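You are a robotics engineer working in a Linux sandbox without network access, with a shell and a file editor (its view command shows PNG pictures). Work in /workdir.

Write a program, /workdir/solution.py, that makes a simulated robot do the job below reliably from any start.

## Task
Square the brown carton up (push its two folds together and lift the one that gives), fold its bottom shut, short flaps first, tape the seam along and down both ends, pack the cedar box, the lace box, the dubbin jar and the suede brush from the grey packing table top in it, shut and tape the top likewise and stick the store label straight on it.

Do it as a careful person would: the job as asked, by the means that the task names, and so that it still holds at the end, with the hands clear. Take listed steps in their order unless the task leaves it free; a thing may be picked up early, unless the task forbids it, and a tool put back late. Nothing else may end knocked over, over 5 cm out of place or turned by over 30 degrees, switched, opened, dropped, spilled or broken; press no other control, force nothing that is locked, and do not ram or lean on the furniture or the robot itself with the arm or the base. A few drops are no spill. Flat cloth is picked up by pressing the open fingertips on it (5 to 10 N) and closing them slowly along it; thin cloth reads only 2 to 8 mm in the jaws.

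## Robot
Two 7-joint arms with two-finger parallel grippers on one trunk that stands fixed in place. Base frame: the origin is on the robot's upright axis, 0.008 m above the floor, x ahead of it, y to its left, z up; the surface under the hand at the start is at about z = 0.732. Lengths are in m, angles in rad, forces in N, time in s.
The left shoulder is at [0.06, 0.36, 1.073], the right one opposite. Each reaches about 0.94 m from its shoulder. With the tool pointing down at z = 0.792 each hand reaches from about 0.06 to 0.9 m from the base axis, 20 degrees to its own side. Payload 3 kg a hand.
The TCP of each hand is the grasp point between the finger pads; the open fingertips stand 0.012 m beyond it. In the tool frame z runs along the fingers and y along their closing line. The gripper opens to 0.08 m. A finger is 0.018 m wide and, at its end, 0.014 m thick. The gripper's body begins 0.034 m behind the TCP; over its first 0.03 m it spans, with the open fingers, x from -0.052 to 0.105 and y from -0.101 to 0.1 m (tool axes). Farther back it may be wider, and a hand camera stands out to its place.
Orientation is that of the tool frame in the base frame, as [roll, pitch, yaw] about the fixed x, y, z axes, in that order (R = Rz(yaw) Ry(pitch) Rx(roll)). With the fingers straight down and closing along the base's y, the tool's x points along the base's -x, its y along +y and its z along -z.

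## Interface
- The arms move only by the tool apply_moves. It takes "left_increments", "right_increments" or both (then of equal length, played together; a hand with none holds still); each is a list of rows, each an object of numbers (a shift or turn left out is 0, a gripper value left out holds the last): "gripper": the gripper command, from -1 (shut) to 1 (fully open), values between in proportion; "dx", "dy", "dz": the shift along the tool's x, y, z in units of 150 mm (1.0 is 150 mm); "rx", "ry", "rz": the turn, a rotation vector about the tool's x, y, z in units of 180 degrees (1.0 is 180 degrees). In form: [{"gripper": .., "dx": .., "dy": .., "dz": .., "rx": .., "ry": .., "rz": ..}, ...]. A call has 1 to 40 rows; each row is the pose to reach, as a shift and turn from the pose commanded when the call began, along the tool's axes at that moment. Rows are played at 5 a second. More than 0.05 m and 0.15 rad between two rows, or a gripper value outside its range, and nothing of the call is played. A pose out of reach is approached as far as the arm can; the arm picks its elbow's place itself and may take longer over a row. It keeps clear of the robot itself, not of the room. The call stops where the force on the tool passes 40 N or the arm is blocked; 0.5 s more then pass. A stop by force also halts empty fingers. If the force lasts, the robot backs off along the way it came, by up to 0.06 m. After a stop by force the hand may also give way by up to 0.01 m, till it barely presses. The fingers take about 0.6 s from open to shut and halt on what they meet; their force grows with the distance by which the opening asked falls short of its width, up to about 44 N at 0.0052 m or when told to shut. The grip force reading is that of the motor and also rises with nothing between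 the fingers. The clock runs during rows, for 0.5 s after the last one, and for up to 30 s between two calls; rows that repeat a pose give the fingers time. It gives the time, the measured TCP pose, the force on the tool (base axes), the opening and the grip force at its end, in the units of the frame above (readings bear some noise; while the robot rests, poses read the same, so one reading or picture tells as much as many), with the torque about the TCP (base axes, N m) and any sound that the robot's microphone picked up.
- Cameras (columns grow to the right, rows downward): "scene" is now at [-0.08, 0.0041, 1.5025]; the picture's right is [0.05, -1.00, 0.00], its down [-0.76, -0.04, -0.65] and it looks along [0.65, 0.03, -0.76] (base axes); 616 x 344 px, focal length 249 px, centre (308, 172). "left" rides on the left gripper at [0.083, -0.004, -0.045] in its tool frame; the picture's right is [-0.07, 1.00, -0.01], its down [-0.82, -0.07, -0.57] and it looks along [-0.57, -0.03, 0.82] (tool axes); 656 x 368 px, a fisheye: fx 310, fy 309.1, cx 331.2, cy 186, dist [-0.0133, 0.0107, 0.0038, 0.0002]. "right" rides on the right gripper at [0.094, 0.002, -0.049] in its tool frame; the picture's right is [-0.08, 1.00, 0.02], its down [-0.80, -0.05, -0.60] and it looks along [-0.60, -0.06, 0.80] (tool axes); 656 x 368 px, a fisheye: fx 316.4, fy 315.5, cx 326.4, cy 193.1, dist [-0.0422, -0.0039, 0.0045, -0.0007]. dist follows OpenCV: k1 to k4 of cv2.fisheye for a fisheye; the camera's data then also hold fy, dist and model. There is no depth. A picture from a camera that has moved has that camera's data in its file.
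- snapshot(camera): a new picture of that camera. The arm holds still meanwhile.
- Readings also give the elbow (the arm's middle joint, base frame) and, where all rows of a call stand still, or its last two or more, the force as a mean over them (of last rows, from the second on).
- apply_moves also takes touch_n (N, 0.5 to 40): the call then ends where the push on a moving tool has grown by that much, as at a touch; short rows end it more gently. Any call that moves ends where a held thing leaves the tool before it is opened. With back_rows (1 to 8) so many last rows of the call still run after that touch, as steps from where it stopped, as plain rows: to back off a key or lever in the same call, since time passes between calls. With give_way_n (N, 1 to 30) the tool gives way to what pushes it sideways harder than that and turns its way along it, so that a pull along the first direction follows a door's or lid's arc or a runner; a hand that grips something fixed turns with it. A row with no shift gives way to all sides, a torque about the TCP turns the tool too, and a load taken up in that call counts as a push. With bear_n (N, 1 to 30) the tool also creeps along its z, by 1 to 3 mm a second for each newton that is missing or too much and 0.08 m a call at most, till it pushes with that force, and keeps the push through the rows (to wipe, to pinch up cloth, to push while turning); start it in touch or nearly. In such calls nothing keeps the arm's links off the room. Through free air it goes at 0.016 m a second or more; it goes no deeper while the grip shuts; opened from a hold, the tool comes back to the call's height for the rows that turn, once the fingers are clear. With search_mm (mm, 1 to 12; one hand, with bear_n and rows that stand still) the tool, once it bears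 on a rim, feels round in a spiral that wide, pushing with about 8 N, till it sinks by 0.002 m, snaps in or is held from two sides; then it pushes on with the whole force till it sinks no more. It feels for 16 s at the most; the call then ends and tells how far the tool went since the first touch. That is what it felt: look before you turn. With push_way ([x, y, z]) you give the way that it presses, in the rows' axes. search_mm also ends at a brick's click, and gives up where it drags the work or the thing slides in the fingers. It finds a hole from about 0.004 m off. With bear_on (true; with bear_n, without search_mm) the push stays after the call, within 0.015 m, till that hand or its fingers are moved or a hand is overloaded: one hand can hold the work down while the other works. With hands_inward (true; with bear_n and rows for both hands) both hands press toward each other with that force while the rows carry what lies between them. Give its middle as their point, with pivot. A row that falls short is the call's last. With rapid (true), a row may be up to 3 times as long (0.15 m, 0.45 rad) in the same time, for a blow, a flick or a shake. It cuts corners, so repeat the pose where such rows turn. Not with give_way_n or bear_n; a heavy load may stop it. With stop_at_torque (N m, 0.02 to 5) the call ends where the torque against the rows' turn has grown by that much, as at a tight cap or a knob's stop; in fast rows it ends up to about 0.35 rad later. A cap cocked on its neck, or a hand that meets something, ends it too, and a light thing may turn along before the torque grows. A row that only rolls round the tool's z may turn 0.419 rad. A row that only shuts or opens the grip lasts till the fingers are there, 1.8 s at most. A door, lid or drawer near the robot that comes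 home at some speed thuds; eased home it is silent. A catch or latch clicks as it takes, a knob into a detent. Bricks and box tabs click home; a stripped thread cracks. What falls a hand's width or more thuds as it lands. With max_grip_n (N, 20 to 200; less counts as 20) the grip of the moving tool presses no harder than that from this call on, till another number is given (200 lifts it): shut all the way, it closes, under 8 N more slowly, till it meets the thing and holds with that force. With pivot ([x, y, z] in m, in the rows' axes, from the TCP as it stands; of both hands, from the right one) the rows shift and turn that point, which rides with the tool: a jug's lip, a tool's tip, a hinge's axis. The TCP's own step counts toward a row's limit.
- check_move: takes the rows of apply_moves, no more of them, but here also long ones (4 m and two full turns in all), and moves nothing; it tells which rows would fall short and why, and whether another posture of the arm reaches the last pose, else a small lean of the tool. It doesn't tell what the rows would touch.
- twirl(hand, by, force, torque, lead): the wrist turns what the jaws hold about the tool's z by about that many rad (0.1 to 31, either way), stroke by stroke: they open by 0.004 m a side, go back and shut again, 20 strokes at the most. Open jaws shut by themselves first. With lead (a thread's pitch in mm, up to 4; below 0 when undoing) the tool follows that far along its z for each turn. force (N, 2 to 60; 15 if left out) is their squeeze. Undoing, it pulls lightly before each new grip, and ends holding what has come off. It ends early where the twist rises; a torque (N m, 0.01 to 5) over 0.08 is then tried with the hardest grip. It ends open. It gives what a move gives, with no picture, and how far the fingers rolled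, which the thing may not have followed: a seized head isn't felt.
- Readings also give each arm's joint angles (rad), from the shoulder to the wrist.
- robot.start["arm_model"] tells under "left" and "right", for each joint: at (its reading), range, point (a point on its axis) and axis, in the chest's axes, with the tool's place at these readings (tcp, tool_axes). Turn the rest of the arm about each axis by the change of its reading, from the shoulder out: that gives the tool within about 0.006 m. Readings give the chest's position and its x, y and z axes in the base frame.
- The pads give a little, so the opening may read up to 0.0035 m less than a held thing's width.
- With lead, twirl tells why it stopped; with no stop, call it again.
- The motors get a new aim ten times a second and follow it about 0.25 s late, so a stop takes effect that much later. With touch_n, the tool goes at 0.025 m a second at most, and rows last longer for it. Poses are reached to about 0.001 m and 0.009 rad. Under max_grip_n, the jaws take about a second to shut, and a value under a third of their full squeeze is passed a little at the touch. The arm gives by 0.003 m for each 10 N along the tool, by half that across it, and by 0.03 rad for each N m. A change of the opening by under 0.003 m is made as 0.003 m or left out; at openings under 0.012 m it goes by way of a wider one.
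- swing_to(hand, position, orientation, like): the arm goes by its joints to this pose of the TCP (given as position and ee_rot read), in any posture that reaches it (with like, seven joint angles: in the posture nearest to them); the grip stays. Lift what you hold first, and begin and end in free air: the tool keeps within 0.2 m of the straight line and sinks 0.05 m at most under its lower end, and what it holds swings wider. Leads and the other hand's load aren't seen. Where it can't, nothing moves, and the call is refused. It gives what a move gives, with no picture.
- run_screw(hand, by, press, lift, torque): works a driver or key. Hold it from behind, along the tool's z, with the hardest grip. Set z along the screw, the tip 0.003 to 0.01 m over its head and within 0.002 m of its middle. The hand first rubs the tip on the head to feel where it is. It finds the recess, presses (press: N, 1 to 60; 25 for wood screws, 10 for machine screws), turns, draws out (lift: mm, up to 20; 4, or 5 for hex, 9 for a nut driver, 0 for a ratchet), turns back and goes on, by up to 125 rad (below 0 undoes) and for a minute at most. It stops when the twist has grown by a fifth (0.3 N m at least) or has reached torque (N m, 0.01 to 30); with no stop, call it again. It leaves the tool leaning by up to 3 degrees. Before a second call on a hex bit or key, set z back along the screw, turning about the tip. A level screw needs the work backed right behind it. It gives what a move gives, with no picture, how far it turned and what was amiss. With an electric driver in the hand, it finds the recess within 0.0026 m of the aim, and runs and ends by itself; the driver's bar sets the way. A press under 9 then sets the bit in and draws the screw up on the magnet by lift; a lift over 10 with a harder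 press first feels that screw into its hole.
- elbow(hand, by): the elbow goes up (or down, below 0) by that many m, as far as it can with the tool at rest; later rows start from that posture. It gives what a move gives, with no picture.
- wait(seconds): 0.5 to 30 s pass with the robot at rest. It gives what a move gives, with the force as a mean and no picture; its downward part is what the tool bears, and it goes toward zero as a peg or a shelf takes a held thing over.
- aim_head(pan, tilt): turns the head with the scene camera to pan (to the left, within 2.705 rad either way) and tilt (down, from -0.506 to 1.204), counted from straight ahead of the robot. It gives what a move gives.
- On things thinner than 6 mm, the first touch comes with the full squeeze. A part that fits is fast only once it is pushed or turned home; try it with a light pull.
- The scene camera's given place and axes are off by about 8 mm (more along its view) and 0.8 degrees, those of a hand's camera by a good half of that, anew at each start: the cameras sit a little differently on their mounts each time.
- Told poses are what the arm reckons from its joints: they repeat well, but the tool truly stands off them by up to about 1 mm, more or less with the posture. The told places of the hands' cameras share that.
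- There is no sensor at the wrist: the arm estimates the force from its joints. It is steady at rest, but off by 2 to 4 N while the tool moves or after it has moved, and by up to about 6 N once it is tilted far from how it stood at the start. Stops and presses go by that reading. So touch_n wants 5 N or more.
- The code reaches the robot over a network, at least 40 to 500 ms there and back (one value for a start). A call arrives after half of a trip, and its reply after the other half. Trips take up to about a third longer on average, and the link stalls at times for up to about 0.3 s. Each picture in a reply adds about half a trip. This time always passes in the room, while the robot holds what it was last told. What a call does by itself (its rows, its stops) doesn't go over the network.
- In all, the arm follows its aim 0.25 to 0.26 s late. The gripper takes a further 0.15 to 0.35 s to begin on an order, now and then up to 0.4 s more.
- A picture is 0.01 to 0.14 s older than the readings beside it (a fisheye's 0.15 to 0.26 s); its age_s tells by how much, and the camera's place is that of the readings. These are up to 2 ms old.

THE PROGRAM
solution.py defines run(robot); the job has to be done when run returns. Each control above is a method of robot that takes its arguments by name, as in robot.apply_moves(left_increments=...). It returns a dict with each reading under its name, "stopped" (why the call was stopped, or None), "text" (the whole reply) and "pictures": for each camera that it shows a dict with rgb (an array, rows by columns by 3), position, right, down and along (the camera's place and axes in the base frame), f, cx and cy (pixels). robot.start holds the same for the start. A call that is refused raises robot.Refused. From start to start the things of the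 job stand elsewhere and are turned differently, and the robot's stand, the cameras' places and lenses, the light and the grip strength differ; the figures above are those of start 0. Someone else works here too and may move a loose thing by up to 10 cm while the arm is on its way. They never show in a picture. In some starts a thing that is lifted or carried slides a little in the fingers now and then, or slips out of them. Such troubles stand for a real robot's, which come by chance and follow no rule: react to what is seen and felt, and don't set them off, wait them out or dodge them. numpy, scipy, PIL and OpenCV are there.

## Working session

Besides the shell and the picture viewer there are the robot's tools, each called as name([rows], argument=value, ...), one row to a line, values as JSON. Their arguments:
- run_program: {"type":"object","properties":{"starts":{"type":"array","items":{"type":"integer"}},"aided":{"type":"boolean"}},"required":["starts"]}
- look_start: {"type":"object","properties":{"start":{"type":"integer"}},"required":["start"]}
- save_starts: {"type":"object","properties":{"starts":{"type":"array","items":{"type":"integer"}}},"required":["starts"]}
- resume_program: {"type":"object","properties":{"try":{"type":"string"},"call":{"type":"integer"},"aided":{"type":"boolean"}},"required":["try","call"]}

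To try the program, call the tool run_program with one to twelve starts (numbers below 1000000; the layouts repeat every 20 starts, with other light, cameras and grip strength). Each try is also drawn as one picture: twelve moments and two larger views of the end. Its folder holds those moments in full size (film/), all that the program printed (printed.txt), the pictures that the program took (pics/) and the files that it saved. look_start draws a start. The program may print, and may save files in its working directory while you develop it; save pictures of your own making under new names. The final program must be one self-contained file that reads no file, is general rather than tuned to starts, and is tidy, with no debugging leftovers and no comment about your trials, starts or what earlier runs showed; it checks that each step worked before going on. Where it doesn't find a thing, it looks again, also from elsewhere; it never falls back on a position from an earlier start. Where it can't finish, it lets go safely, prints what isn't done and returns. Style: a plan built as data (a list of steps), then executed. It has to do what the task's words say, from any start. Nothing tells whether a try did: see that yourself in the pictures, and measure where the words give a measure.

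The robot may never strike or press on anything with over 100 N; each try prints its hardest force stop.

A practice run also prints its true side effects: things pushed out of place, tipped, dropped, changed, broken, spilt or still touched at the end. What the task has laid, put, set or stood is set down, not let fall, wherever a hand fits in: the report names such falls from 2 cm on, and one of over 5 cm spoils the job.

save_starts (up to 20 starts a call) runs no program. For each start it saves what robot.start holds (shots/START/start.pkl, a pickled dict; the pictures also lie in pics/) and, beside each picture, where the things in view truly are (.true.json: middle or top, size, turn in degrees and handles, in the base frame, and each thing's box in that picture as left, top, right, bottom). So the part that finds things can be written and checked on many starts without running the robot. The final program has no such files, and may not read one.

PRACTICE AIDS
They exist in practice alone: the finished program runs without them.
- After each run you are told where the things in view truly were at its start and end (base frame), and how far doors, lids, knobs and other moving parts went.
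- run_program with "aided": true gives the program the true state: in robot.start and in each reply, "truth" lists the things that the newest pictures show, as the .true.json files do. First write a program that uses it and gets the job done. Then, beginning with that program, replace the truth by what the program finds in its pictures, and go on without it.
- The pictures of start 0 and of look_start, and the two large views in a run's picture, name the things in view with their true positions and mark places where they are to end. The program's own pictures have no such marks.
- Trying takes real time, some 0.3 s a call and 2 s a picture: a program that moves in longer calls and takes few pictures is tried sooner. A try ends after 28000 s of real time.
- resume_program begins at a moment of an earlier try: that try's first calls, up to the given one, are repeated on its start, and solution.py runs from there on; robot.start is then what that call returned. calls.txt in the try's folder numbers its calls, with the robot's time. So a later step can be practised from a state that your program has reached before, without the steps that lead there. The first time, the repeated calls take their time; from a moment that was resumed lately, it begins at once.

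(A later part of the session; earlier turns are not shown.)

```bash
cd /workdir && cat src/40_camera.py src/45_shapes.py
```

```text
# ---------------------------------------------------------------- seeing

# How much a pixel is of a tint, from u = (r - g) / mean, w = (g - b) / mean and its light against the table's.
TINTS = {
    'grey': lambda u, w, light: ramp(np.hypot(u, w), 0.11, 0.04) * ramp(light, 0.35, 0.5),
    'tan': lambda u, w, light: ramp(w, 0.09, 0.22) * ramp(u, -0.06, 0.02) * ramp(u - w, 0.4, 0.2),
    'wood': lambda u, w, light: ramp(w, 0.06, 0.14) * ramp(u, -0.06, 0) * ramp(u - w, 0.3, 0.1) * ramp(light, 0.5, 0.8),
    'orange': lambda u, w, light: ramp(u + w, 0.75, 0.95) * ramp(w, 0.2, 0.35),
    'red': lambda u, w, light: ramp(u - w, 0.06, 0.3) * ramp(u, 0.05, 0.15),
    'scarlet': lambda u, w, light: ramp(u - w, 0.4, 0.7) * ramp(u, 0.4, 0.6),
    'blue': lambda u, w, light: ramp(-u - w, 0.08, 0.3) * ramp(w, 0.05, 0),
    'green': lambda u, w, light: ramp(w - u, 0.1, 0.35) * ramp(u, 0.02, -0.04) * ramp(w, 0, 0.08),
    'dark': lambda u, w, light: ramp(light, 0.85, 0.5) * ramp(np.hypot(u, w), 0.6, 0.35),
}
# Mixes of r, g and b in which a tint stands out against the table, shadows or not.
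CONTRASTS = {'tan': (0.4, 0.6, -1), 'red': (1, -1.5, 0.5), 'scarlet': (0.5, -1, 0.5), 'blue': (-0.7, -0.3, 1),
             'green': (-1, 1.5, -0.5), 'white': (0.15, 0.15, 0.15), 'paper': (-0.1, 0, 0.4)}


def commonest(hues):
    near = np.linalg.norm(hues[:, None] - hues, axis=2) < 0.025
    return np.median(hues[near[near.sum(1).argmax()]], axis=0)


class Camera:
    """What is learnt about a camera: its mounting error as a shift and a turn (rad), and the hue it gives to grey."""

    def __init__(self, doubt):
        self.doubt, self.error, self.hue = np.repeat(doubt, 3), np.zeros(6), None


class View:
    """One picture, with the pose of the hand that carried the camera."""

    def __init__(self, camera, picture, tool=None):
        self.camera, self.tool, self.layers = camera, tool, {}
        self.told_position = np.array(picture['position'], float)
        self.told_axes = np.array([picture['right'], picture['down'], picture['along']], float)
        self.focal = np.array([picture['f'], picture.get('fy', picture['f'])], float)
        self.centre = np.array([picture['cx'], picture['cy']], float)
        self.fisheye = np.r_[1, picture['dist']][::-1] if picture.get('model') == 'fisheye' else None
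        self.rgb = cv2.GaussianBlur(np.asarray(picture['rgb'], np.float32), (0, 0), 0.6) + 1
        hues, light = self.rgb / self.rgb.mean(2, keepdims=True), self.rgb.mean(2)
        if camera.hue is None:
            pixels = self.pixels(patch(0.3, 1.0, TABLE_HEIGHT, e=0.6, count=(15, 40)))
            column, row = pixels[self.shows(pixels)].astype(int).T
            camera.hue = commonest(np.vstack([np.ones(3), *(hue for hue in hues[row, column] if np.ptp(hue) < 0.3)]))
        grey = (np.abs(hues - camera.hue).max(2) < 0.04) & (light > 50)
        self.rgb /= camera.hue * np.median(np.append(light[grey], 150))

    @property
    def position(self):
        return self.told_position + self.camera.error[:3] @ self.told_axes

    @property
    def axes(self):
        return cv2.Rodrigues(self.camera.error[3:])[0] @ self.told_axes

    def pixels(self, points):
        q = (np.asarray(points, float) - self.position) @ self.axes.T
        if self.fisheye is None:
            return q[..., :2] / np.maximum(q[..., 2:], 0.01) * self.focal + self.centre
        off_axis = np.arctan2(np.hypot(q[..., 0], q[..., 1]), q[..., 2])[..., None]
        radius = off_axis * np.polyval(self.fisheye, np.minimum(off_axis, 1.2) ** 2)
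        return unit(q[..., :2]) * radius * self.focal + self.centre

    def shows(self, pixels, margin=1):
        inside = ((pixels > margin) & (pixels < np.array(self.rgb.shape[1::-1]) - 1 - margin)).all(-1)
        if self.fisheye is None:
            return inside
        return inside & (np.linalg.norm(pixels - self.centre, axis=-1) < 0.46 * self.rgb.shape[1] - margin)

    def tint(self, name):
        if name not in self.layers:
            r, g, b = cv2.split(self.rgb)
            light = (r + g + b) / 3 + 0.02
            self.layers[name] = TINTS[name]((r - g) / light, (g - b) / light, light)
        return self.layers[name]

    def contrast(self, name):
        return np.maximum(self.rgb @ np.float32(CONTRASTS[name]), -0.02)


def sample(image, pixels):
    return ndimage.map_coordinates(image, [pixels[..., 1], pixels[..., 0]], order=1, mode='nearest')


def tint_at(views, tint, points):
    """How much of that tint the views see at these points; nearer views count for more."""
    total, weights = 0, 1e-9
    for view in views:
        pixels = view.pixels(points)
        sight = view.position - points
        weight = view.shows(pixels) * np.abs(sight[..., 2]) / np.linalg.norm(sight, axis=-1) ** 3
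        total, weights = total + weight * sample(view.tint(tint), pixels), weights + weight
    return total / weights


def search(views, marks, around, reach, turns, cell, allowed=None):
    """The place within reach (e, s) of another that best shows the marks (tint, weight, points), and its score."""
    pad = int(max(np.linalg.norm(points[:, :2], axis=1).max() for _, _, points in marks) / cell) + 1
    e, s = (np.arange(-int(r / cell) - pad, int(r / cell) + pad + 1) * cell for r in reach)
    maps = {key: tint_at(views, key[0], around.world(lattice(e, s, key[1]))).astype(np.float32)
            for key in {(tint, points[0, 2]) for tint, _, points in marks}}
    rows, columns = len(e) - 2 * pad, len(s) - 2 * pad
    barred = 0 if allowed is None else np.where(allowed(around.world(lattice(e[pad:-pad], s[pad:-pad]))), 0, 10)
    best = (None, -np.inf)
    for turn in turns:
        score = np.zeros((rows, columns), np.float32)
        for tint, weight, points in marks:
            for i, j, _ in np.rint(points @ rot(Z, turn).T / cell).astype(int) + pad:
                score += weight / len(points) * maps[tint, points[0, 2]][i:i + rows, j:j + columns]
        score = cv2.GaussianBlur(score, (0, 0), 0.6) - barred
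        i, j = np.unravel_index(score.argmax(), score.shape)
        if score[i, j] > best[1]:
            best = (around.shifted(e[i + pad], s[j + pad], turn=turn), float(score[i, j]))
    return best


def outline(view, solids, points, tangents):
    """Which edge points lie on the solids' outline in that view, and the outward normals in the picture."""
    eye = view.position
    pixel = unit(np.cross(tangents, points - eye)) * np.linalg.norm(points - eye, axis=1)[:, None] / view.focal[0]
    covered = np.isfinite(first_hit(solids, eye, points + np.reshape([-2.5, -0.2, 0.2, 2.5], (4, 1, 1)) * pixel))
    outward = (covered[0] & ~covered[2] & ~covered[3]) * 1.0 - (covered[3] & ~covered[1] & ~covered[0])
    pixels = view.pixels(points)
    chosen = np.flatnonzero((outward != 0) & view.shows(pixels, 4))
    if view.tool is not None:
        chosen = chosen[first_hit([view.tool.world(finger) for finger in fingers(view.tool.width, 0.003)], eye, points[chosen]) > 1]
    return chosen, unit(view.pixels(points + outward[:, None] * pixel) - pixels)[chosen]


def nearest_edges(image, pixels, normals, span):
    """How many pixels outward of each point the image falls off most sharply, and whether it does at all."""
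    offsets = np.arange(-round(span) - 1.5, round(span) + 1.6, 0.5)
    lines = pixels[:, None] + offsets[:, None] * normals[:, None]
    profile = sum(sample(image, lines + shift * (normals[:, None, ::-1] * [1, -1])) for shift in (-1.2, 0, 1.2)) / 3
    fall, offsets = profile[:, :-4] - profile[:, 4:], offsets[2:-2]
    peaks = (fall[:, 1:-1] >= fall[:, :-2]) & (fall[:, 1:-1] > fall[:, 2:])
    best = (peaks * fall[:, 1:-1] * np.exp(-0.5 * (offsets[1:-1] / span) ** 2)).argmax(1) + 1
    before, peak, after = (fall[np.arange(len(best)), best + k] for k in (-1, 0, 1))
    shift = np.clip((after - before) / np.maximum(2 * peak - before - after, 1e-6), -1, 1) / 4
    return offsets[best] + shift, peak > max(0.025, 0.25 * np.percentile(peak, 75))


Fit = namedtuple('Fit', 'values agreement')


def fit_outline(views, shape, guess, doubt, tint, spans=(0.02, 0.012, 0.006, 0.003, 0.002), loose=()):
    """Tune the values of shape(values), a list of solids, till their outline lies on the edges in the views.

    doubt tells how far each guess may be off. The errors of the loose cameras are tuned too.
    """
    doubts = np.concatenate([doubt, *(camera.doubt for camera in loose)])
    prior = np.r_[guess, np.zeros(6 * len(loose))]
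    state = np.concatenate([guess, *(camera.error for camera in loose)])

    def corners_at(state):
        for camera, error in zip(loose, state[len(guess):].reshape(-1, 6)):
            camera.error = error
        return corners_of(shape(state[:len(guess)]))

    a, b, share = edge_samples(shape(guess), np.ptp(corners_at(state), axis=0).max() / 30)
    agreement = 0.0
    for span in spans:
        corners, solids, matches = corners_at(state), shape(state[:len(guess)]), []
        points = corners[a] + share * (corners[b] - corners[a])
        for view in views:
            chosen, normals = outline(view, solids, points, corners[b] - corners[a])
            if len(chosen) > 3:
                scale = view.focal[0] / np.linalg.norm(points.mean(0) - view.position)
                pixels = view.pixels(points[chosen])
                offsets, found = nearest_edges(view.contrast(tint), pixels, normals, max(2.0, span * scale))
                matches.append((view, chosen, normals, pixels + offsets[:, None] * normals, found, max(0.6, span * scale / 4)))
        if not matches:
            break

        def misses(state):
            corners = corners_at(state)
            points = corners[a] + share * (corners[b] - corners[a])
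            return np.concatenate([((view.pixels(points[chosen]) - targets) * normals).sum(1)
                                   for view, chosen, normals, targets, _, _ in matches])

        miss, found = misses(state), np.concatenate([m[4] for m in matches])
        leeway = np.concatenate([np.full(len(m[1]), m[5]) for m in matches])
        slopes = np.column_stack([(misses(state + 0.01 * nudge) - miss) / 0.01 for nudge in np.diag(doubts)])
        change = np.zeros(len(state))
        for widening in (4, 3, 2, 1.5, 1, 1):
            weights = found / (1 + ((miss + slopes @ change) / (widening * leeway)) ** 2) ** 2
            change = -np.linalg.solve(slopes.T @ (weights[:, None] * slopes) + np.eye(len(state)),
                                      slopes.T @ (weights * miss) + (state - prior) / doubts)
        state = state + change * doubts
        agreement = float(np.mean(found & (np.abs(misses(state)) < 1.5)))
    return Fit(state[:len(guess)], agreement)


# ---------------------------------------------------------------- what things look like

def fingers(width, margin=0.0):
    """The two fingers in the tool frame."""
    inner, half = width / 2 - margin, 0.0095 + margin
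    section = [(inner, TIP + margin), (inner + 0.014 + 2 * margin, TIP + margin), (inner + 0.024 + 2 * margin, -0.036), (inner, -0.036)]
    return [prism([(-half, side * y, z) for y, z in section], (2 * half, 0, 0)) for side in (1, -1)]


@functools.lru_cache(None)
def hand_points(width):
    """Points that outline a hand in the tool frame: fingers, palm, plug, camera and wrist."""
    return wireframe(fingers(width) + [block(0.042, 0.204, -0.06, foot=-0.035), block(0.06, 0.204, -0.105, foot=-0.06),
                                       block(0.024, 0.03, -0.09, -0.04, foot=-0.045),
                                       block(0.04, 0.034, -0.09, 0.099, foot=-0.052), drum(0.05, -0.27, foot=-0.105)])


def carton_panels(angle, lower, upper):
    """Walls and flaps about the carton's middle, with the long walls along x and the creases between them along z.

    angle is that between the walls. lower and upper tell how far the flaps are folded in, in the order -y, +x, +y, -x.
    """
    slant = SHORT / 2 * np.array([cos(angle), sin(angle), 0])
    corners = [-LONG / 2 * X - slant, LONG / 2 * X - slant, LONG / 2 * X + slant, -LONG / 2 * X + slant]
    panels = []
    for k, (start, end) in enumerate(zip(corners, corners[1:] + corners[:1])):
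        along = unit(end - start)
        out = np.array([along[1], -along[0], 0])
        crease, slot = WALL / 2 - BOARD * (k % 2), (0.001, 0.004)[k % 2] * along
        panels.append(prism([start - crease * Z, end - crease * Z, end + crease * Z, start + crease * Z], BOARD * out))
        for up, fold in ((-Z, lower[k]), (Z, upper[k])):
            a, b = start + slot + crease * up, end - slot + crease * up
            reach = (FLAP - 0.001) * (cos(fold) * up - sin(fold) * out)
            panels.append(prism([a, b, b + reach, a + reach], BOARD * (cos(fold) * out + sin(fold) * up)))
    return panels


class Carton(namedtuple('Carton', 'place stance angle flaps', defaults=[90, OPEN])):
    """The carton: 'lying' on a long wall, 'on flaps' with its bottom up, 'on end' or 'upright', and its upper flaps."""

    @property
    def rim(self):
        return self.place.shifted(z=RIM_UPRIGHT if self.stance == 'upright' else RIM_ON_FLAPS)

    @property
    def face(self):
        return self.rim.shifted(z=BOARD)

    @property
    def solids(self):
        panels = np.array(carton_panels(self.angle, SHUT if self.stance == 'upright' else OPEN, self.flaps))
        if self.stance == 'lying':
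            return self.place.put(panels[..., [0, 2, 1]] + (BOARD + SHORT / 2 * sin(self.angle)) * Z)
        if self.stance == 'on end':
            return self.place.put(panels[..., [2, 1, 0]] + [(FLAP - BOARD) / 2, 0, LONG / 2 + BOARD])
        return self.rim.put(panels - WALL / 2 * Z)


def box_kind(tint, length, width, height):
    return Kind([(tint, 1, border(length - 0.005, width - 0.005, height)),
                 (tint, -0.5, patch(length - 0.03, width - 0.03, height)),
                 (tint, -1, border(length + 0.05, width + 0.05, height))],
                0.005, 180, 0.12, [block(length, width, height)], tint)


def store_box_kind(tint):
    return Kind([(tint, 1, patch(0.21, 0.28, 0.138)), (tint, -1, patch(0.15, 0.37, 0.138, count=(5, 2))),
                 (tint, 1, patch(0, 0.28, 0.012, e=-0.115, count=(1, 8))),
                 (tint, -1, patch(0, 0.28, 0, e=-0.135, count=(1, 8)))],
                0.012, 50, 0.6, [block(0.24, 0.31, 0.14)])


def leaflet_marks(up, weight, *lefts):
    return 'tan', weight, lattice(up * cos(63), lefts, up * sin(63))[0]


# How a thing is found and what room it takes: its marks, the grain and the turns of the search for them, the least
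# score that counts, its solids, and the tint and the solids (if others) whose outline tells its place exactly.
Kind = namedtuple('Kind', 'marks cell sweep least solids tint outline', defaults=[None, None])
KINDS = {
    'table': Kind(
        [('grey', 1, patch(0, TABLE_WIDTH - 0.04, 0, e=0.02, count=(1, 30))),
         ('grey', -1, patch(0, TABLE_WIDTH - 0.04, 0, e=-0.035, count=(1, 30))),
         ('grey', 0.5, patch(0.3, TABLE_WIDTH - 0.04, 0, e=0.17, count=(8, 2))),
         ('grey', -0.5, patch(0.3, TABLE_WIDTH + 0.04, 0, e=0.17, count=(8, 2)))],
        0.016, 70, 0.3, []),
    'blue store box': store_box_kind('blue'),
    'green store box': store_box_kind('green'),
    'leaflet': Kind(
        [leaflet_marks(0.05, 1, 0.125, 0.1, 0.075, -0.065, -0.1, -0.135), leaflet_marks(0.05, -1, 0.18, 0.02, -0.02, -0.18),
         leaflet_marks(0.0, -0.5, 0.1, 0, -0.1), leaflet_marks(0.095, -0.5, 0.15, 0.05, -0.12, -0.15),
         leaflet_marks(0.135, 1, 0.15, 0.05, -0.05), leaflet_marks(0.225, 0.5, 0.15, 0.05, -0.05, -0.15)],
        0.012, 70, 0.8, [prism([(0, -0.21, 0), (0.195, -0.21, 0), (0.136, -0.21, 0.268)], 0.42 * Y)], 'white'),
    'flat carton': Kind(
        [('tan', 1, patch(0.33, 0.21, FLAT_THICKNESS, count=(7, 5))),
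         ('tan', -1, border(0.41, 0.29, FLAT_THICKNESS, count=(10, 8)))],
        0.015, 180, 0.5, Carton(ORIGIN, 'lying', FLAT_ANGLE).solids, 'tan'),
    'tape gun': Kind(
        [('scarlet', 1, ring(0.025, 0.056, 0.036, 0.009)), ('orange', 1, ring(0.046, 0.056, 0.036, 0.009)),
         ('scarlet', 1, patch(0.11, 0.008, 0.044, -0.09, -0.017, (8, 2)))],
        0.008, 360, 1.2,
        [drum(0.055, GUN_WIDTH, 0.036, 0.009), block(0.135, 0.022, 0.044, -0.087, GUN_HANDLE_Y, 0.014),
         block(0.085, 0.038, 0.055, 0.108, -0.041)],
        'scarlet', [drum(0.037, 0.056, 0.036, 0.009, 0.055), block(0.13, 0.022, 0.044, -0.088, -0.017, 0.014)]),
    'label': Kind(
        [('dark', 1, patch(0.02, 0.09, FEEDER_HEIGHT, e=-0.068)), ('dark', 1, patch(0.07, 0.088, FEEDER_HEIGHT, -0.04, 0, (5, 2))),
         ('grey', 1, patch(0.05, 0.045, FEEDER_HEIGHT, e=0.012)), ('green', 0.5, patch(0.004, 0.045, FEEDER_HEIGHT, -0.033, 0, (2, 6)))],
        0.007, 360, 1.2, [block(0.115, 0.12, FEEDER_HEIGHT, e=-0.04)],
        'white', [block(LABEL_LENGTH, LABEL_WIDTH, FEEDER_HEIGHT, foot=FEEDER_HEIGHT - 0.0005)]),
    'cedar box': box_kind('red', *GOODS['cedar box'].size),
    'lace box': box_kind('blue', *GOODS['lace box'].size),
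    'dubbin jar': Kind(
        [('green', 1, ring(0.021, 0.044)), ('green', -1, ring(0.055, 0.044))],
        0.005, 1, 0.25, [drum(0.026, 0.044)], 'green'),
    'suede brush': Kind(
        [('wood', 1, patch(0.09, 0.022, 0.032, count=(8, 3))), ('wood', -1, border(0.145, 0.08, 0.032))],
        0.005, 180, 0.35, [block(*GOODS['suede brush'].size)], 'tan', [block(0.108, 0.035, 0.03, foot=0.014)]),
}


def relocated(views, carton):
    """The carton at the place near its last one where the views show most of it."""
    corners = corners_of(carton._replace(place=ORIGIN).solids)
    points = np.unique((corners + 0.015 * unit(corners.mean(0) - corners)).round(2), axis=0)
    marks = [('tan', 1, point[None]) for point in points]
    return carton._replace(place=search(views, marks, carton.place, (0.15, 0.15), range(-50, 51, 5), 0.01)[0])


def fit_carton(views, guess):
    """The carton that is like the guess and lies best on the edges in the views."""
    def carton_of(values):
        return Carton(Place([*values[:2], guess.place.origin[2]], values[2]), guess.stance, values[3], values[4:])

    flap_doubts = [1 if flap > 85 or guess.stance == 'lying' else 10 for flap in guess.flaps]
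    fit = fit_outline(views, lambda values: carton_of(values).solids, [*guess.place.values[[0, 1, 3]], guess.angle, *guess.flaps],
                      [0.02, 0.02, 8, 2 if guess.angle > 84 else 8, *flap_doubts], 'tan')
    return fit._replace(values=carton_of(fit.values))


def find(name, views, around, reach, allowed=lambda points: True):
    """Where the views show that thing within reach (e, s) of a place, or None."""
    kind, false_leads = KINDS[name], []
    step = np.degrees(2 * kind.cell / max(np.linalg.norm(points[:, :2], axis=1).max() for _, _, points in kind.marks))

    def open_to_search(points):
        return allowed(points) & np.all([np.linalg.norm(points - lead, axis=-1) > 0.04 for lead in false_leads], axis=0)

    for _ in range(4):
        lead, _ = search(views, kind.marks, around, reach, np.arange(-kind.sweep / 2, kind.sweep / 2, step), kind.cell, open_to_search)
        place, score = search(views, kind.marks, lead, [3 * kind.cell] * 2, np.linspace(-step, step, 9), kind.cell / 2)
        place.info = (score, 0)  # DEV
        if score < kind.least:
            break
        if not kind.tint:
            return place
        fit = fit_outline(views, lambda v: Place(v[:3], v[3]).put(kind.outline or kind.solids), place.values,
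                          [0.02, 0.02, 0.0002, 8], kind.tint, spans=(2 * kind.cell, kind.cell, 0.003, 0.002))
        if fit.agreement > 0.33:
            place = Place(fit.values[:3], fit.values[3]); place.info = (score, fit.agreement); return place  # DEV
            return Place(fit.values[:3], fit.values[3])
        false_leads.append(lead.origin)
    return None
```

```bash
cd /workdir && cat src/50_layout.py src/55_bench.py
```

```text
# ---------------------------------------------------------------- making room

SHOULDER = {hand: np.array([0.06, 0.36 * SIDE[hand], 1.073]) for hand in HANDS}
ARM_FOLDED, ARM_STRETCHED = 0.215, 0.712      # from the shoulder to the wrist
TUBE_TURN, STAND_TURN = -50, -90              # of the lying and of the newly stood carton, from the work place


def slack(hand, points, directions):
    """How much an arm has to spare, folding or stretching, with its TCP at the points and its fingers along the directions."""
    arm = points - 0.207 * directions - SHOULDER[hand]
    axial = (arm * directions).sum(-1)
    length = np.hypot(axial, np.sqrt((arm ** 2).sum(-1) - axial ** 2) - 0.088)
    return np.min(np.minimum(length - ARM_FOLDED, ARM_STRETCHED - length))


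def within_reach(hand, pose):
    """A pose in free air, shifted toward the shoulder or away from it as far as the arm needs."""
    inward = unit((SHOULDER[hand] - pose.p) * [1, 1, 0])
    shifts = sorted(np.arange(-0.3, 0.3, 0.005), key=abs)
    return max((pose.moved(shift * inward) for shift in shifts), key=lambda pose: min(slack(hand, pose.p, pose.R[:, 2]), 0.01))


def slack_at(place, poses):
    """The least slack of {hand: poses} that are given about the origin and carried out at that place."""
    return min(slack(hand, place.world([pose.p for pose in path]), np.array([pose.R[:, 2] for pose in path]) @ place.axes)
               for hand, path in poses.items())


def ease(hand, pose, solids):
    """The least margin that a pose leaves: to the solids, to the arm's reach and to the stops of the wrist."""
    twist = np.degrees(tip_and_twist(hand, pose.R)[2])
    from_middle = abs(twist - heading(pose.p - SHOULDER[hand]) - 180 + 45 * SIDE[hand])
    from_stop = min(164 - from_middle, abs(wrap(twist - WRIST_STOP[hand])))
    return min(clearance(pose.world(hand_points(pose.width)), solids), slack(hand, pose.p, pose.R[:, 2]), from_stop / 1000)


def underside(*clouds):
    """Of many points, the lowest over each small square of the table."""
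    points = np.vstack(clouds)
    points = points[np.argsort(points[:, 2])]
    return points[np.unique(np.rint(points[:, :2] / 0.015), axis=0, return_index=True)[1]]


def swept(poses):
    return [pose.world(hand_points(pose.width or 0)) for path in poses.values() for pose in path]


def on_table(table, points):
    """How far points lie inside the table's front and side edges."""
    local = table.local(points)
    return np.minimum(local[..., 0], TABLE_WIDTH / 2 - np.abs(local[..., 1]))


def lack(margin, wanted):
    return (np.maximum(wanted - np.asarray(margin), 0) / 0.01) ** 2


def squaring_needs():
    """The poses that squaring up takes, and the room, about the flat carton."""
    pairs = [prising(ORIGIN, 2, -0.02), prising(ORIGIN, 2, 0.012), prising(ORIGIN, 45, 0),
             *(overbending(ORIGIN, *stage) for stage in OVERBENDING[::2])]
    poses = dict(zip(HANDS, zip(*pairs)))
    return poses, underside(patch(FLAT_LENGTH, TUBE_LENGTH, 0, count=(13, 9)), *swept(poses))


@functools.lru_cache(None)
def working_needs():
    """The poses that all later steps take, and the room, about the work place."""
    rim, tube = ORIGIN.shifted(z=RIM_UPRIGHT), ORIGIN.shifted(turn=TUBE_TURN)
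    pairs = [clamping(ORIGIN, angle, below, squeeze, 0) for below, angles in ((0.025, range(0, 91, 15)), (0.088, range(90, 181, 15)))
             for angle in angles for squeeze in (0, -0.015)]
    pairs += [overbending(tube.shifted(0.035), *EASING[-1]), overbending(tube.shifted(0.015), *EASING[-1]), spreading(rim, 105)]
    pairs += [tuple(on_long_flap(rim, hand, -80) for hand in HANDS)]
    pairs += [on_top_short_flaps(rim, angle, 0.02) for angle in (0, 119)]
    guns = [taping(ORIGIN.shifted(z=height + BOARD), *stage) for height in (RIM_ON_FLAPS, RIM_UPRIGHT)
            for stage in ((0.14, -0.055, 88), (0.14, 0.03, 88), (0.02, 0.012, 88), (-0.11, 0.012, 40), (-0.14, -0.05, 35))]
    left, right = zip(*pairs)
    poses = {'left': left, 'right': [*right, *guns, upending(tube.shifted(s=-0.05), 0.135, 0, 0)]}
    gun = wireframe(KINDS['tape gun'].solids)
    cartons = [wireframe(Carton(tube, 'lying', 55).solids), wireframe(Carton(ORIGIN, 'upright', 90, (-105, 0, -105, 0)).solids),
               *(ring(radius, 0, count=32) for radius in np.arange(0.01, 0.17, 0.03))]
    return poses, underside(*swept(poses), *(gun_in_hand(pose, GUN_SEAT, gun) for pose in guns), *cartons)


def sliding_path(start, goal, count=7):
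    """The flat carton on its way; it gets clear of its neighbours before most of the turn."""
    return [start.toward(goal, min(1.5 * share, 1), share ** 1.5) for share in np.linspace(0, 1, count)]


def sliding_hold(path):
    """Where on the flat carton (e, s, turn) the fingertips can best follow it along that path."""
    middle = path[0].toward(path[-1], 0.5)
    turn = heading(middle.origin) / 2 - middle.yaw

    def merit(hold):
        tips = np.abs([pose.p[:2] for pose in sliding(ORIGIN, hold, 0)])
        on_sheet = np.min([FLAT_LENGTH / 2 - 0.022, TUBE_LENGTH / 2 - 0.022] - tips)
        reach = min(slack(hand, pose.p, -Z) for place in path for hand, pose in zip(HANDS, sliding(place, hold, 0.05)))
        return 10 * min(on_sheet, 0) + min(reach, 0.03) - 0.05 * np.hypot(*hold[:2])

    return max(itertools.product(np.arange(-0.1, 0.11, 0.02), np.arange(-0.1, 0.11, 0.02), [turn]), key=merit)


def solids_of(things, names):
    return [solid for name in names for solid in things[name].put(KINDS[name].solids)]


def in_the_way(things, name, room):
    return clearance(room, solids_of(things, [name])) < 0.015


def cheapest(places, first_costs, further_cost):
    """The place of the least whole cost; the further cost is worked out only where it can matter."""
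    best, least = None, np.inf
    for k in np.argsort(first_costs)[:600]:
        if first_costs[k] >= least:
            break
        cost = first_costs[k] + further_cost(places[k])
        if cost < least:
            best, least = places[k], cost
    return best


def choose_work_place(things):
    table, (poses, room) = things['table'], working_needs()
    fixtures = solids_of(things, FIXTURES)
    places = [Place((x, y, table.origin[2]), yaw)
              for x in np.arange(0.44, 0.65, 0.01) for y in np.arange(0.02, 0.34, 0.01) for yaw in (-6, -3, 0, 4)]
    costs = [lack(slack_at(place, poses), 0.025) + lack(on_table(table, place.world(patch(LONG, SHORT, 0))).min(), 0.02)
             + 8 * np.linalg.norm(place.origin[:2] - (0.55, 0.08)) + 0.03 * abs(place.yaw) for place in places]
    return cheapest(places, costs, lambda place: lack(clearance(place.world(room), fixtures), 0.03)
                    + 0.3 * sum(in_the_way(things, name, place.world(room)) for name in GOODS))


def choose_squaring_place(things, flat, work):
    table, (poses, room) = things['table'], squaring_needs()
    fixtures, sheet = solids_of(things, FIXTURES), border(FLAT_LENGTH, TUBE_LENGTH, 0.01, (14, 8))
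    gap = min(clearance(flat.world(sheet), fixtures), 0.01)
    staying = [name for name in GOODS if not in_the_way(things, name, work.world(working_needs()[1]))]
    places = [flat] + [Place(work(e, s), yaw) for e in np.arange(-0.1, 0.11, 0.02) for s in np.arange(-0.1, 0.15, 0.01)
                       for yaw in range(-120, -59, 10)]
    costs = [lack(slack_at(place, poses), 0.03) + lack(on_table(table, place.world(patch(0.4, WALL, 0))).min(), 0.025)
             + 3 * place.distance(work) + (wrap(place.yaw + 85) / 40) ** 4 + 0.4 * (place is not flat)
             + place.distance(flat) + abs(wrap(place.yaw - flat.yaw)) / 200 for place in places]

    def further_cost(place):
        way = np.vstack([step.world(sheet) for step in sliding_path(flat, place)])
        return (lack(clearance(place.world(room), fixtures), 0.022) + lack(clearance(way, fixtures), gap)
                + 0.3 * sum(in_the_way(things, name, np.vstack([way, place.world(room)])) for name in staying))

    return cheapest(places, costs, further_cost)


def room_needed(flat, squaring, work):
    sheet = patch(FLAT_LENGTH, TUBE_LENGTH, 0, count=(13, 9))
    return underside(work.world(working_needs()[1]), squaring.world(squaring_needs()[1]),
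                     *(step.world(sheet) for step in sliding_path(flat, squaring)))


def grip_turns(name):
    return range(0, 360, 30 if name == 'dubbin jar' else 180)


def easiest_grip(name, place, solids):
    """The turn of the hand that takes a thing best for packing, and the margin that it leaves."""
    margins = {turn: ease('left', gripping(name, place, turn), solids) for turn in grip_turns(name)}
    turn = max(margins, key=lambda turn: min(margins[turn], 0.02) - abs(wrap(place.yaw + turn - 90)) / 1e5)
    return turn, margins[turn]


def round_open_carton(things, name, work):
    """What stands on the table when a thing's turn to be packed has come."""
    order = list(GOODS)
    return solids_of(things, [*FIXTURES, *order[order.index(name) + 1:]]) + work.put([block(LONG + 0.03, SHORT + 0.15, RIM_UPRIGHT + FLAP)])


def can_stay(things, name, room, work):
    return not in_the_way(things, name, room) and easiest_grip(name, things[name], round_open_carton(things, name, work))[1] > 0.007


def choose_parking(things, name, carton, room, work, margin):
    """The nearest spot out of the way from which a thing can be packed, with the turn and lean of a grip to get it there."""
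    table, place, shape = things['table'], things[name], KINDS[name].solids
    now = solids_of(things, [other for other in things if other != name]) + carton.solids
    later, outline_points = round_open_carton(things, name, work), wireframe(shape)
    grips = [(turn, lean) for lean in (8, 0, 20, -15, 32, -30) for turn in grip_turns(name)
             if ease('left', gripping(name, place, turn, lean), now) > margin][:8]
    spots = [table.shifted(e, s, turn=turn) for e in np.arange(0.05, 0.5, 0.02) for s in np.arange(-0.1, 0.56, 0.02)
             for turn in range(0, 360, 30)]
    low = cKDTree(room[room[:, 2] < table.origin[2] + GOODS[name].size[2] + 0.007, :2])
    for spot in sorted(spots, key=lambda spot: spot.distance(place) + abs(wrap(spot.yaw - place.yaw)) / 2000) if grips else ():
        points = spot.world(outline_points)
        if (on_table(table, points).min() > 0.015 + margin and low.query(points[:, :2])[0].min() > 0.022
                and clearance(points, now) > 0.012 + 2 * margin and easiest_grip(name, spot, later)[1] > 0.016):
            for grip in grips:
                if ease('left', gripping(name, spot, *grip), now) > margin:
                    return spot, grip
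    return None


# ---------------------------------------------------------------- the robot at the table

def lookout(hand, forward=0.0, inward=0.0):
    return Pose(np.array([0.38 + forward, (0.47 - inward) * SIDE[hand], 1.15]), upright(180), JAW_LIMIT)


def watching(hand, place):
    """A hand above and beside a place, with its camera turned on it."""
    outward = SIDE[hand] * Y
    return within_reach(hand, Pose(place(z=0.33) + 0.23 * outward, leaning(-outward, 10, outward), JAW_LIMIT))


class Bench:
    """The robot, and what it knows about the things on the table."""

    def __init__(self, robot):
        self.arms = Arms(robot)
        self.cameras = {'left': Camera((0.003, 0.005)), 'right': Camera((0.003, 0.005)), 'scene': Camera((0.006, 0.01))}
        self.things = {}       # the place of each thing
        self.bites = itertools.cycle((0.0, 0.0013, -0.0015))      # heights to try at the fold that gives
        self.carton = self.work = self.squaring = None

    def look(self, *names):
        views = []
        for name in names or self.cameras:
            picture = self.arms.call('snapshot', camera=name)['pictures'][name]
            tool = self.arms.pose(name).jaws(self.arms.width(name)) if name in HANDS else None
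            views.append(View(self.cameras[name], picture, tool))
        return views

    def watch(self, place, hands=HANDS):
        self.arms.go({hand: [watching(hand, place)] for hand in hands}, hold=1)
        return self.look(*hands, 'scene')

    def overviews(self, hands=HANDS):
        """Views of the whole table, from one standpoint after another."""
        for forward, inward in ((0, 0), (0.2, 0.1), (0.12, 0.27)):
            self.arms.go({hand: [lookout(hand, forward, inward)] for hand in hands}, hold=1)
            yield self.look(*hands, 'scene')

    def rise(self, *hands):
        """Take hands straight up, clear of all that is on the table."""
        height = self.things['table'].origin[2] + 0.29 if 'table' in self.things else 1.04
        low = {hand: height - self.arms.aim[hand].p[2] for hand in hands if self.arms.aim[hand].p[2] < height}
        if low:
            self.arms.go({hand: [within_reach(hand, self.arms.aim[hand].moved(share * up * Z)) for share in (0.5, 1)]
                          for hand, up in low.items()})
            self.arms.settle(*low)

    def find(self, name, views, near=None):
        """Look for a thing near a place or on the whole table, and note where it is."""
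        table = self.things['table']
        others = solids_of(self.things, [other for other in self.things if other != name and other not in GOODS])
        others += self.carton.solids + self.carton.place.put([block(LONG, SHORT, RIM_UPRIGHT)])

        def allowed(points):
            return (on_table(table, points) > 0) & (clearance(points[..., None, :] + 0.004 * Z, others) > 0.005)

        around, reach = (near, (0.13, 0.13)) if near else (table.shifted(0.28), (0.28, TABLE_WIDTH / 2))
        place = find(name, views, around, reach, allowed)
        if place:
            self.things[name] = place
        return place

    def seek(self, name, hands):
        """Look for a thing all over the table."""
        self.rise(*hands)
        if not any(self.find(name, views) for views in self.overviews(hands)):
            raise Trouble(f'the {name} is nowhere to be seen')

    def hover(self, hand, name, hold, heights):
        """Bring a hand down toward the pose hold(place) at a thing, and find the thing anew from each of the heights."""
        self.rise(hand)
        for _ in range(5):
            for height in heights:
                expected = self.things[name]
                pose = within_reach(hand, hold(expected).moved(height * Z).jaws(JAW_LIMIT))
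                above = within_reach(hand, pose.moved(max(0, self.arms.aim[hand].p[2] - pose.p[2]) * Z))
                self.arms.move(hand, above, pose, hold=1)
                place = self.find(name, self.look(hand), near=expected)
                if not (place and place.distance(expected) < 0.02 and abs(wrap(place.yaw - expected.yaw)) < 15):
                    break
            else:
                return place
            self.rise(hand)
            if place is None:
                self.seek(name, [hand])
        raise Trouble(f'the {name} does not stay where it is seen')

    def see_carton(self, *guesses, hands=HANDS):
        """Measure the carton. Each guess tells how it may have changed since it was last seen."""
        guesses = [self.carton._replace(**changes) for changes in guesses or [{}]]
        for views in itertools.chain([self.watch(guesses[0].place, hands)], self.overviews(hands)):
            fits = [fit_carton(views, guess) for guess in guesses]
            if max(fit.agreement for fit in fits) < 0.7:
                fits += [fit_carton(views, relocated(views, guess)) for guess in guesses]
            best = max(fits, key=lambda fit: fit.agreement)
            self.fits = fits  # DEV
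            if best.agreement > 0.55:
                self.carton = best.values
                return self.carton
        raise Trouble('the carton does not look as it should')
```

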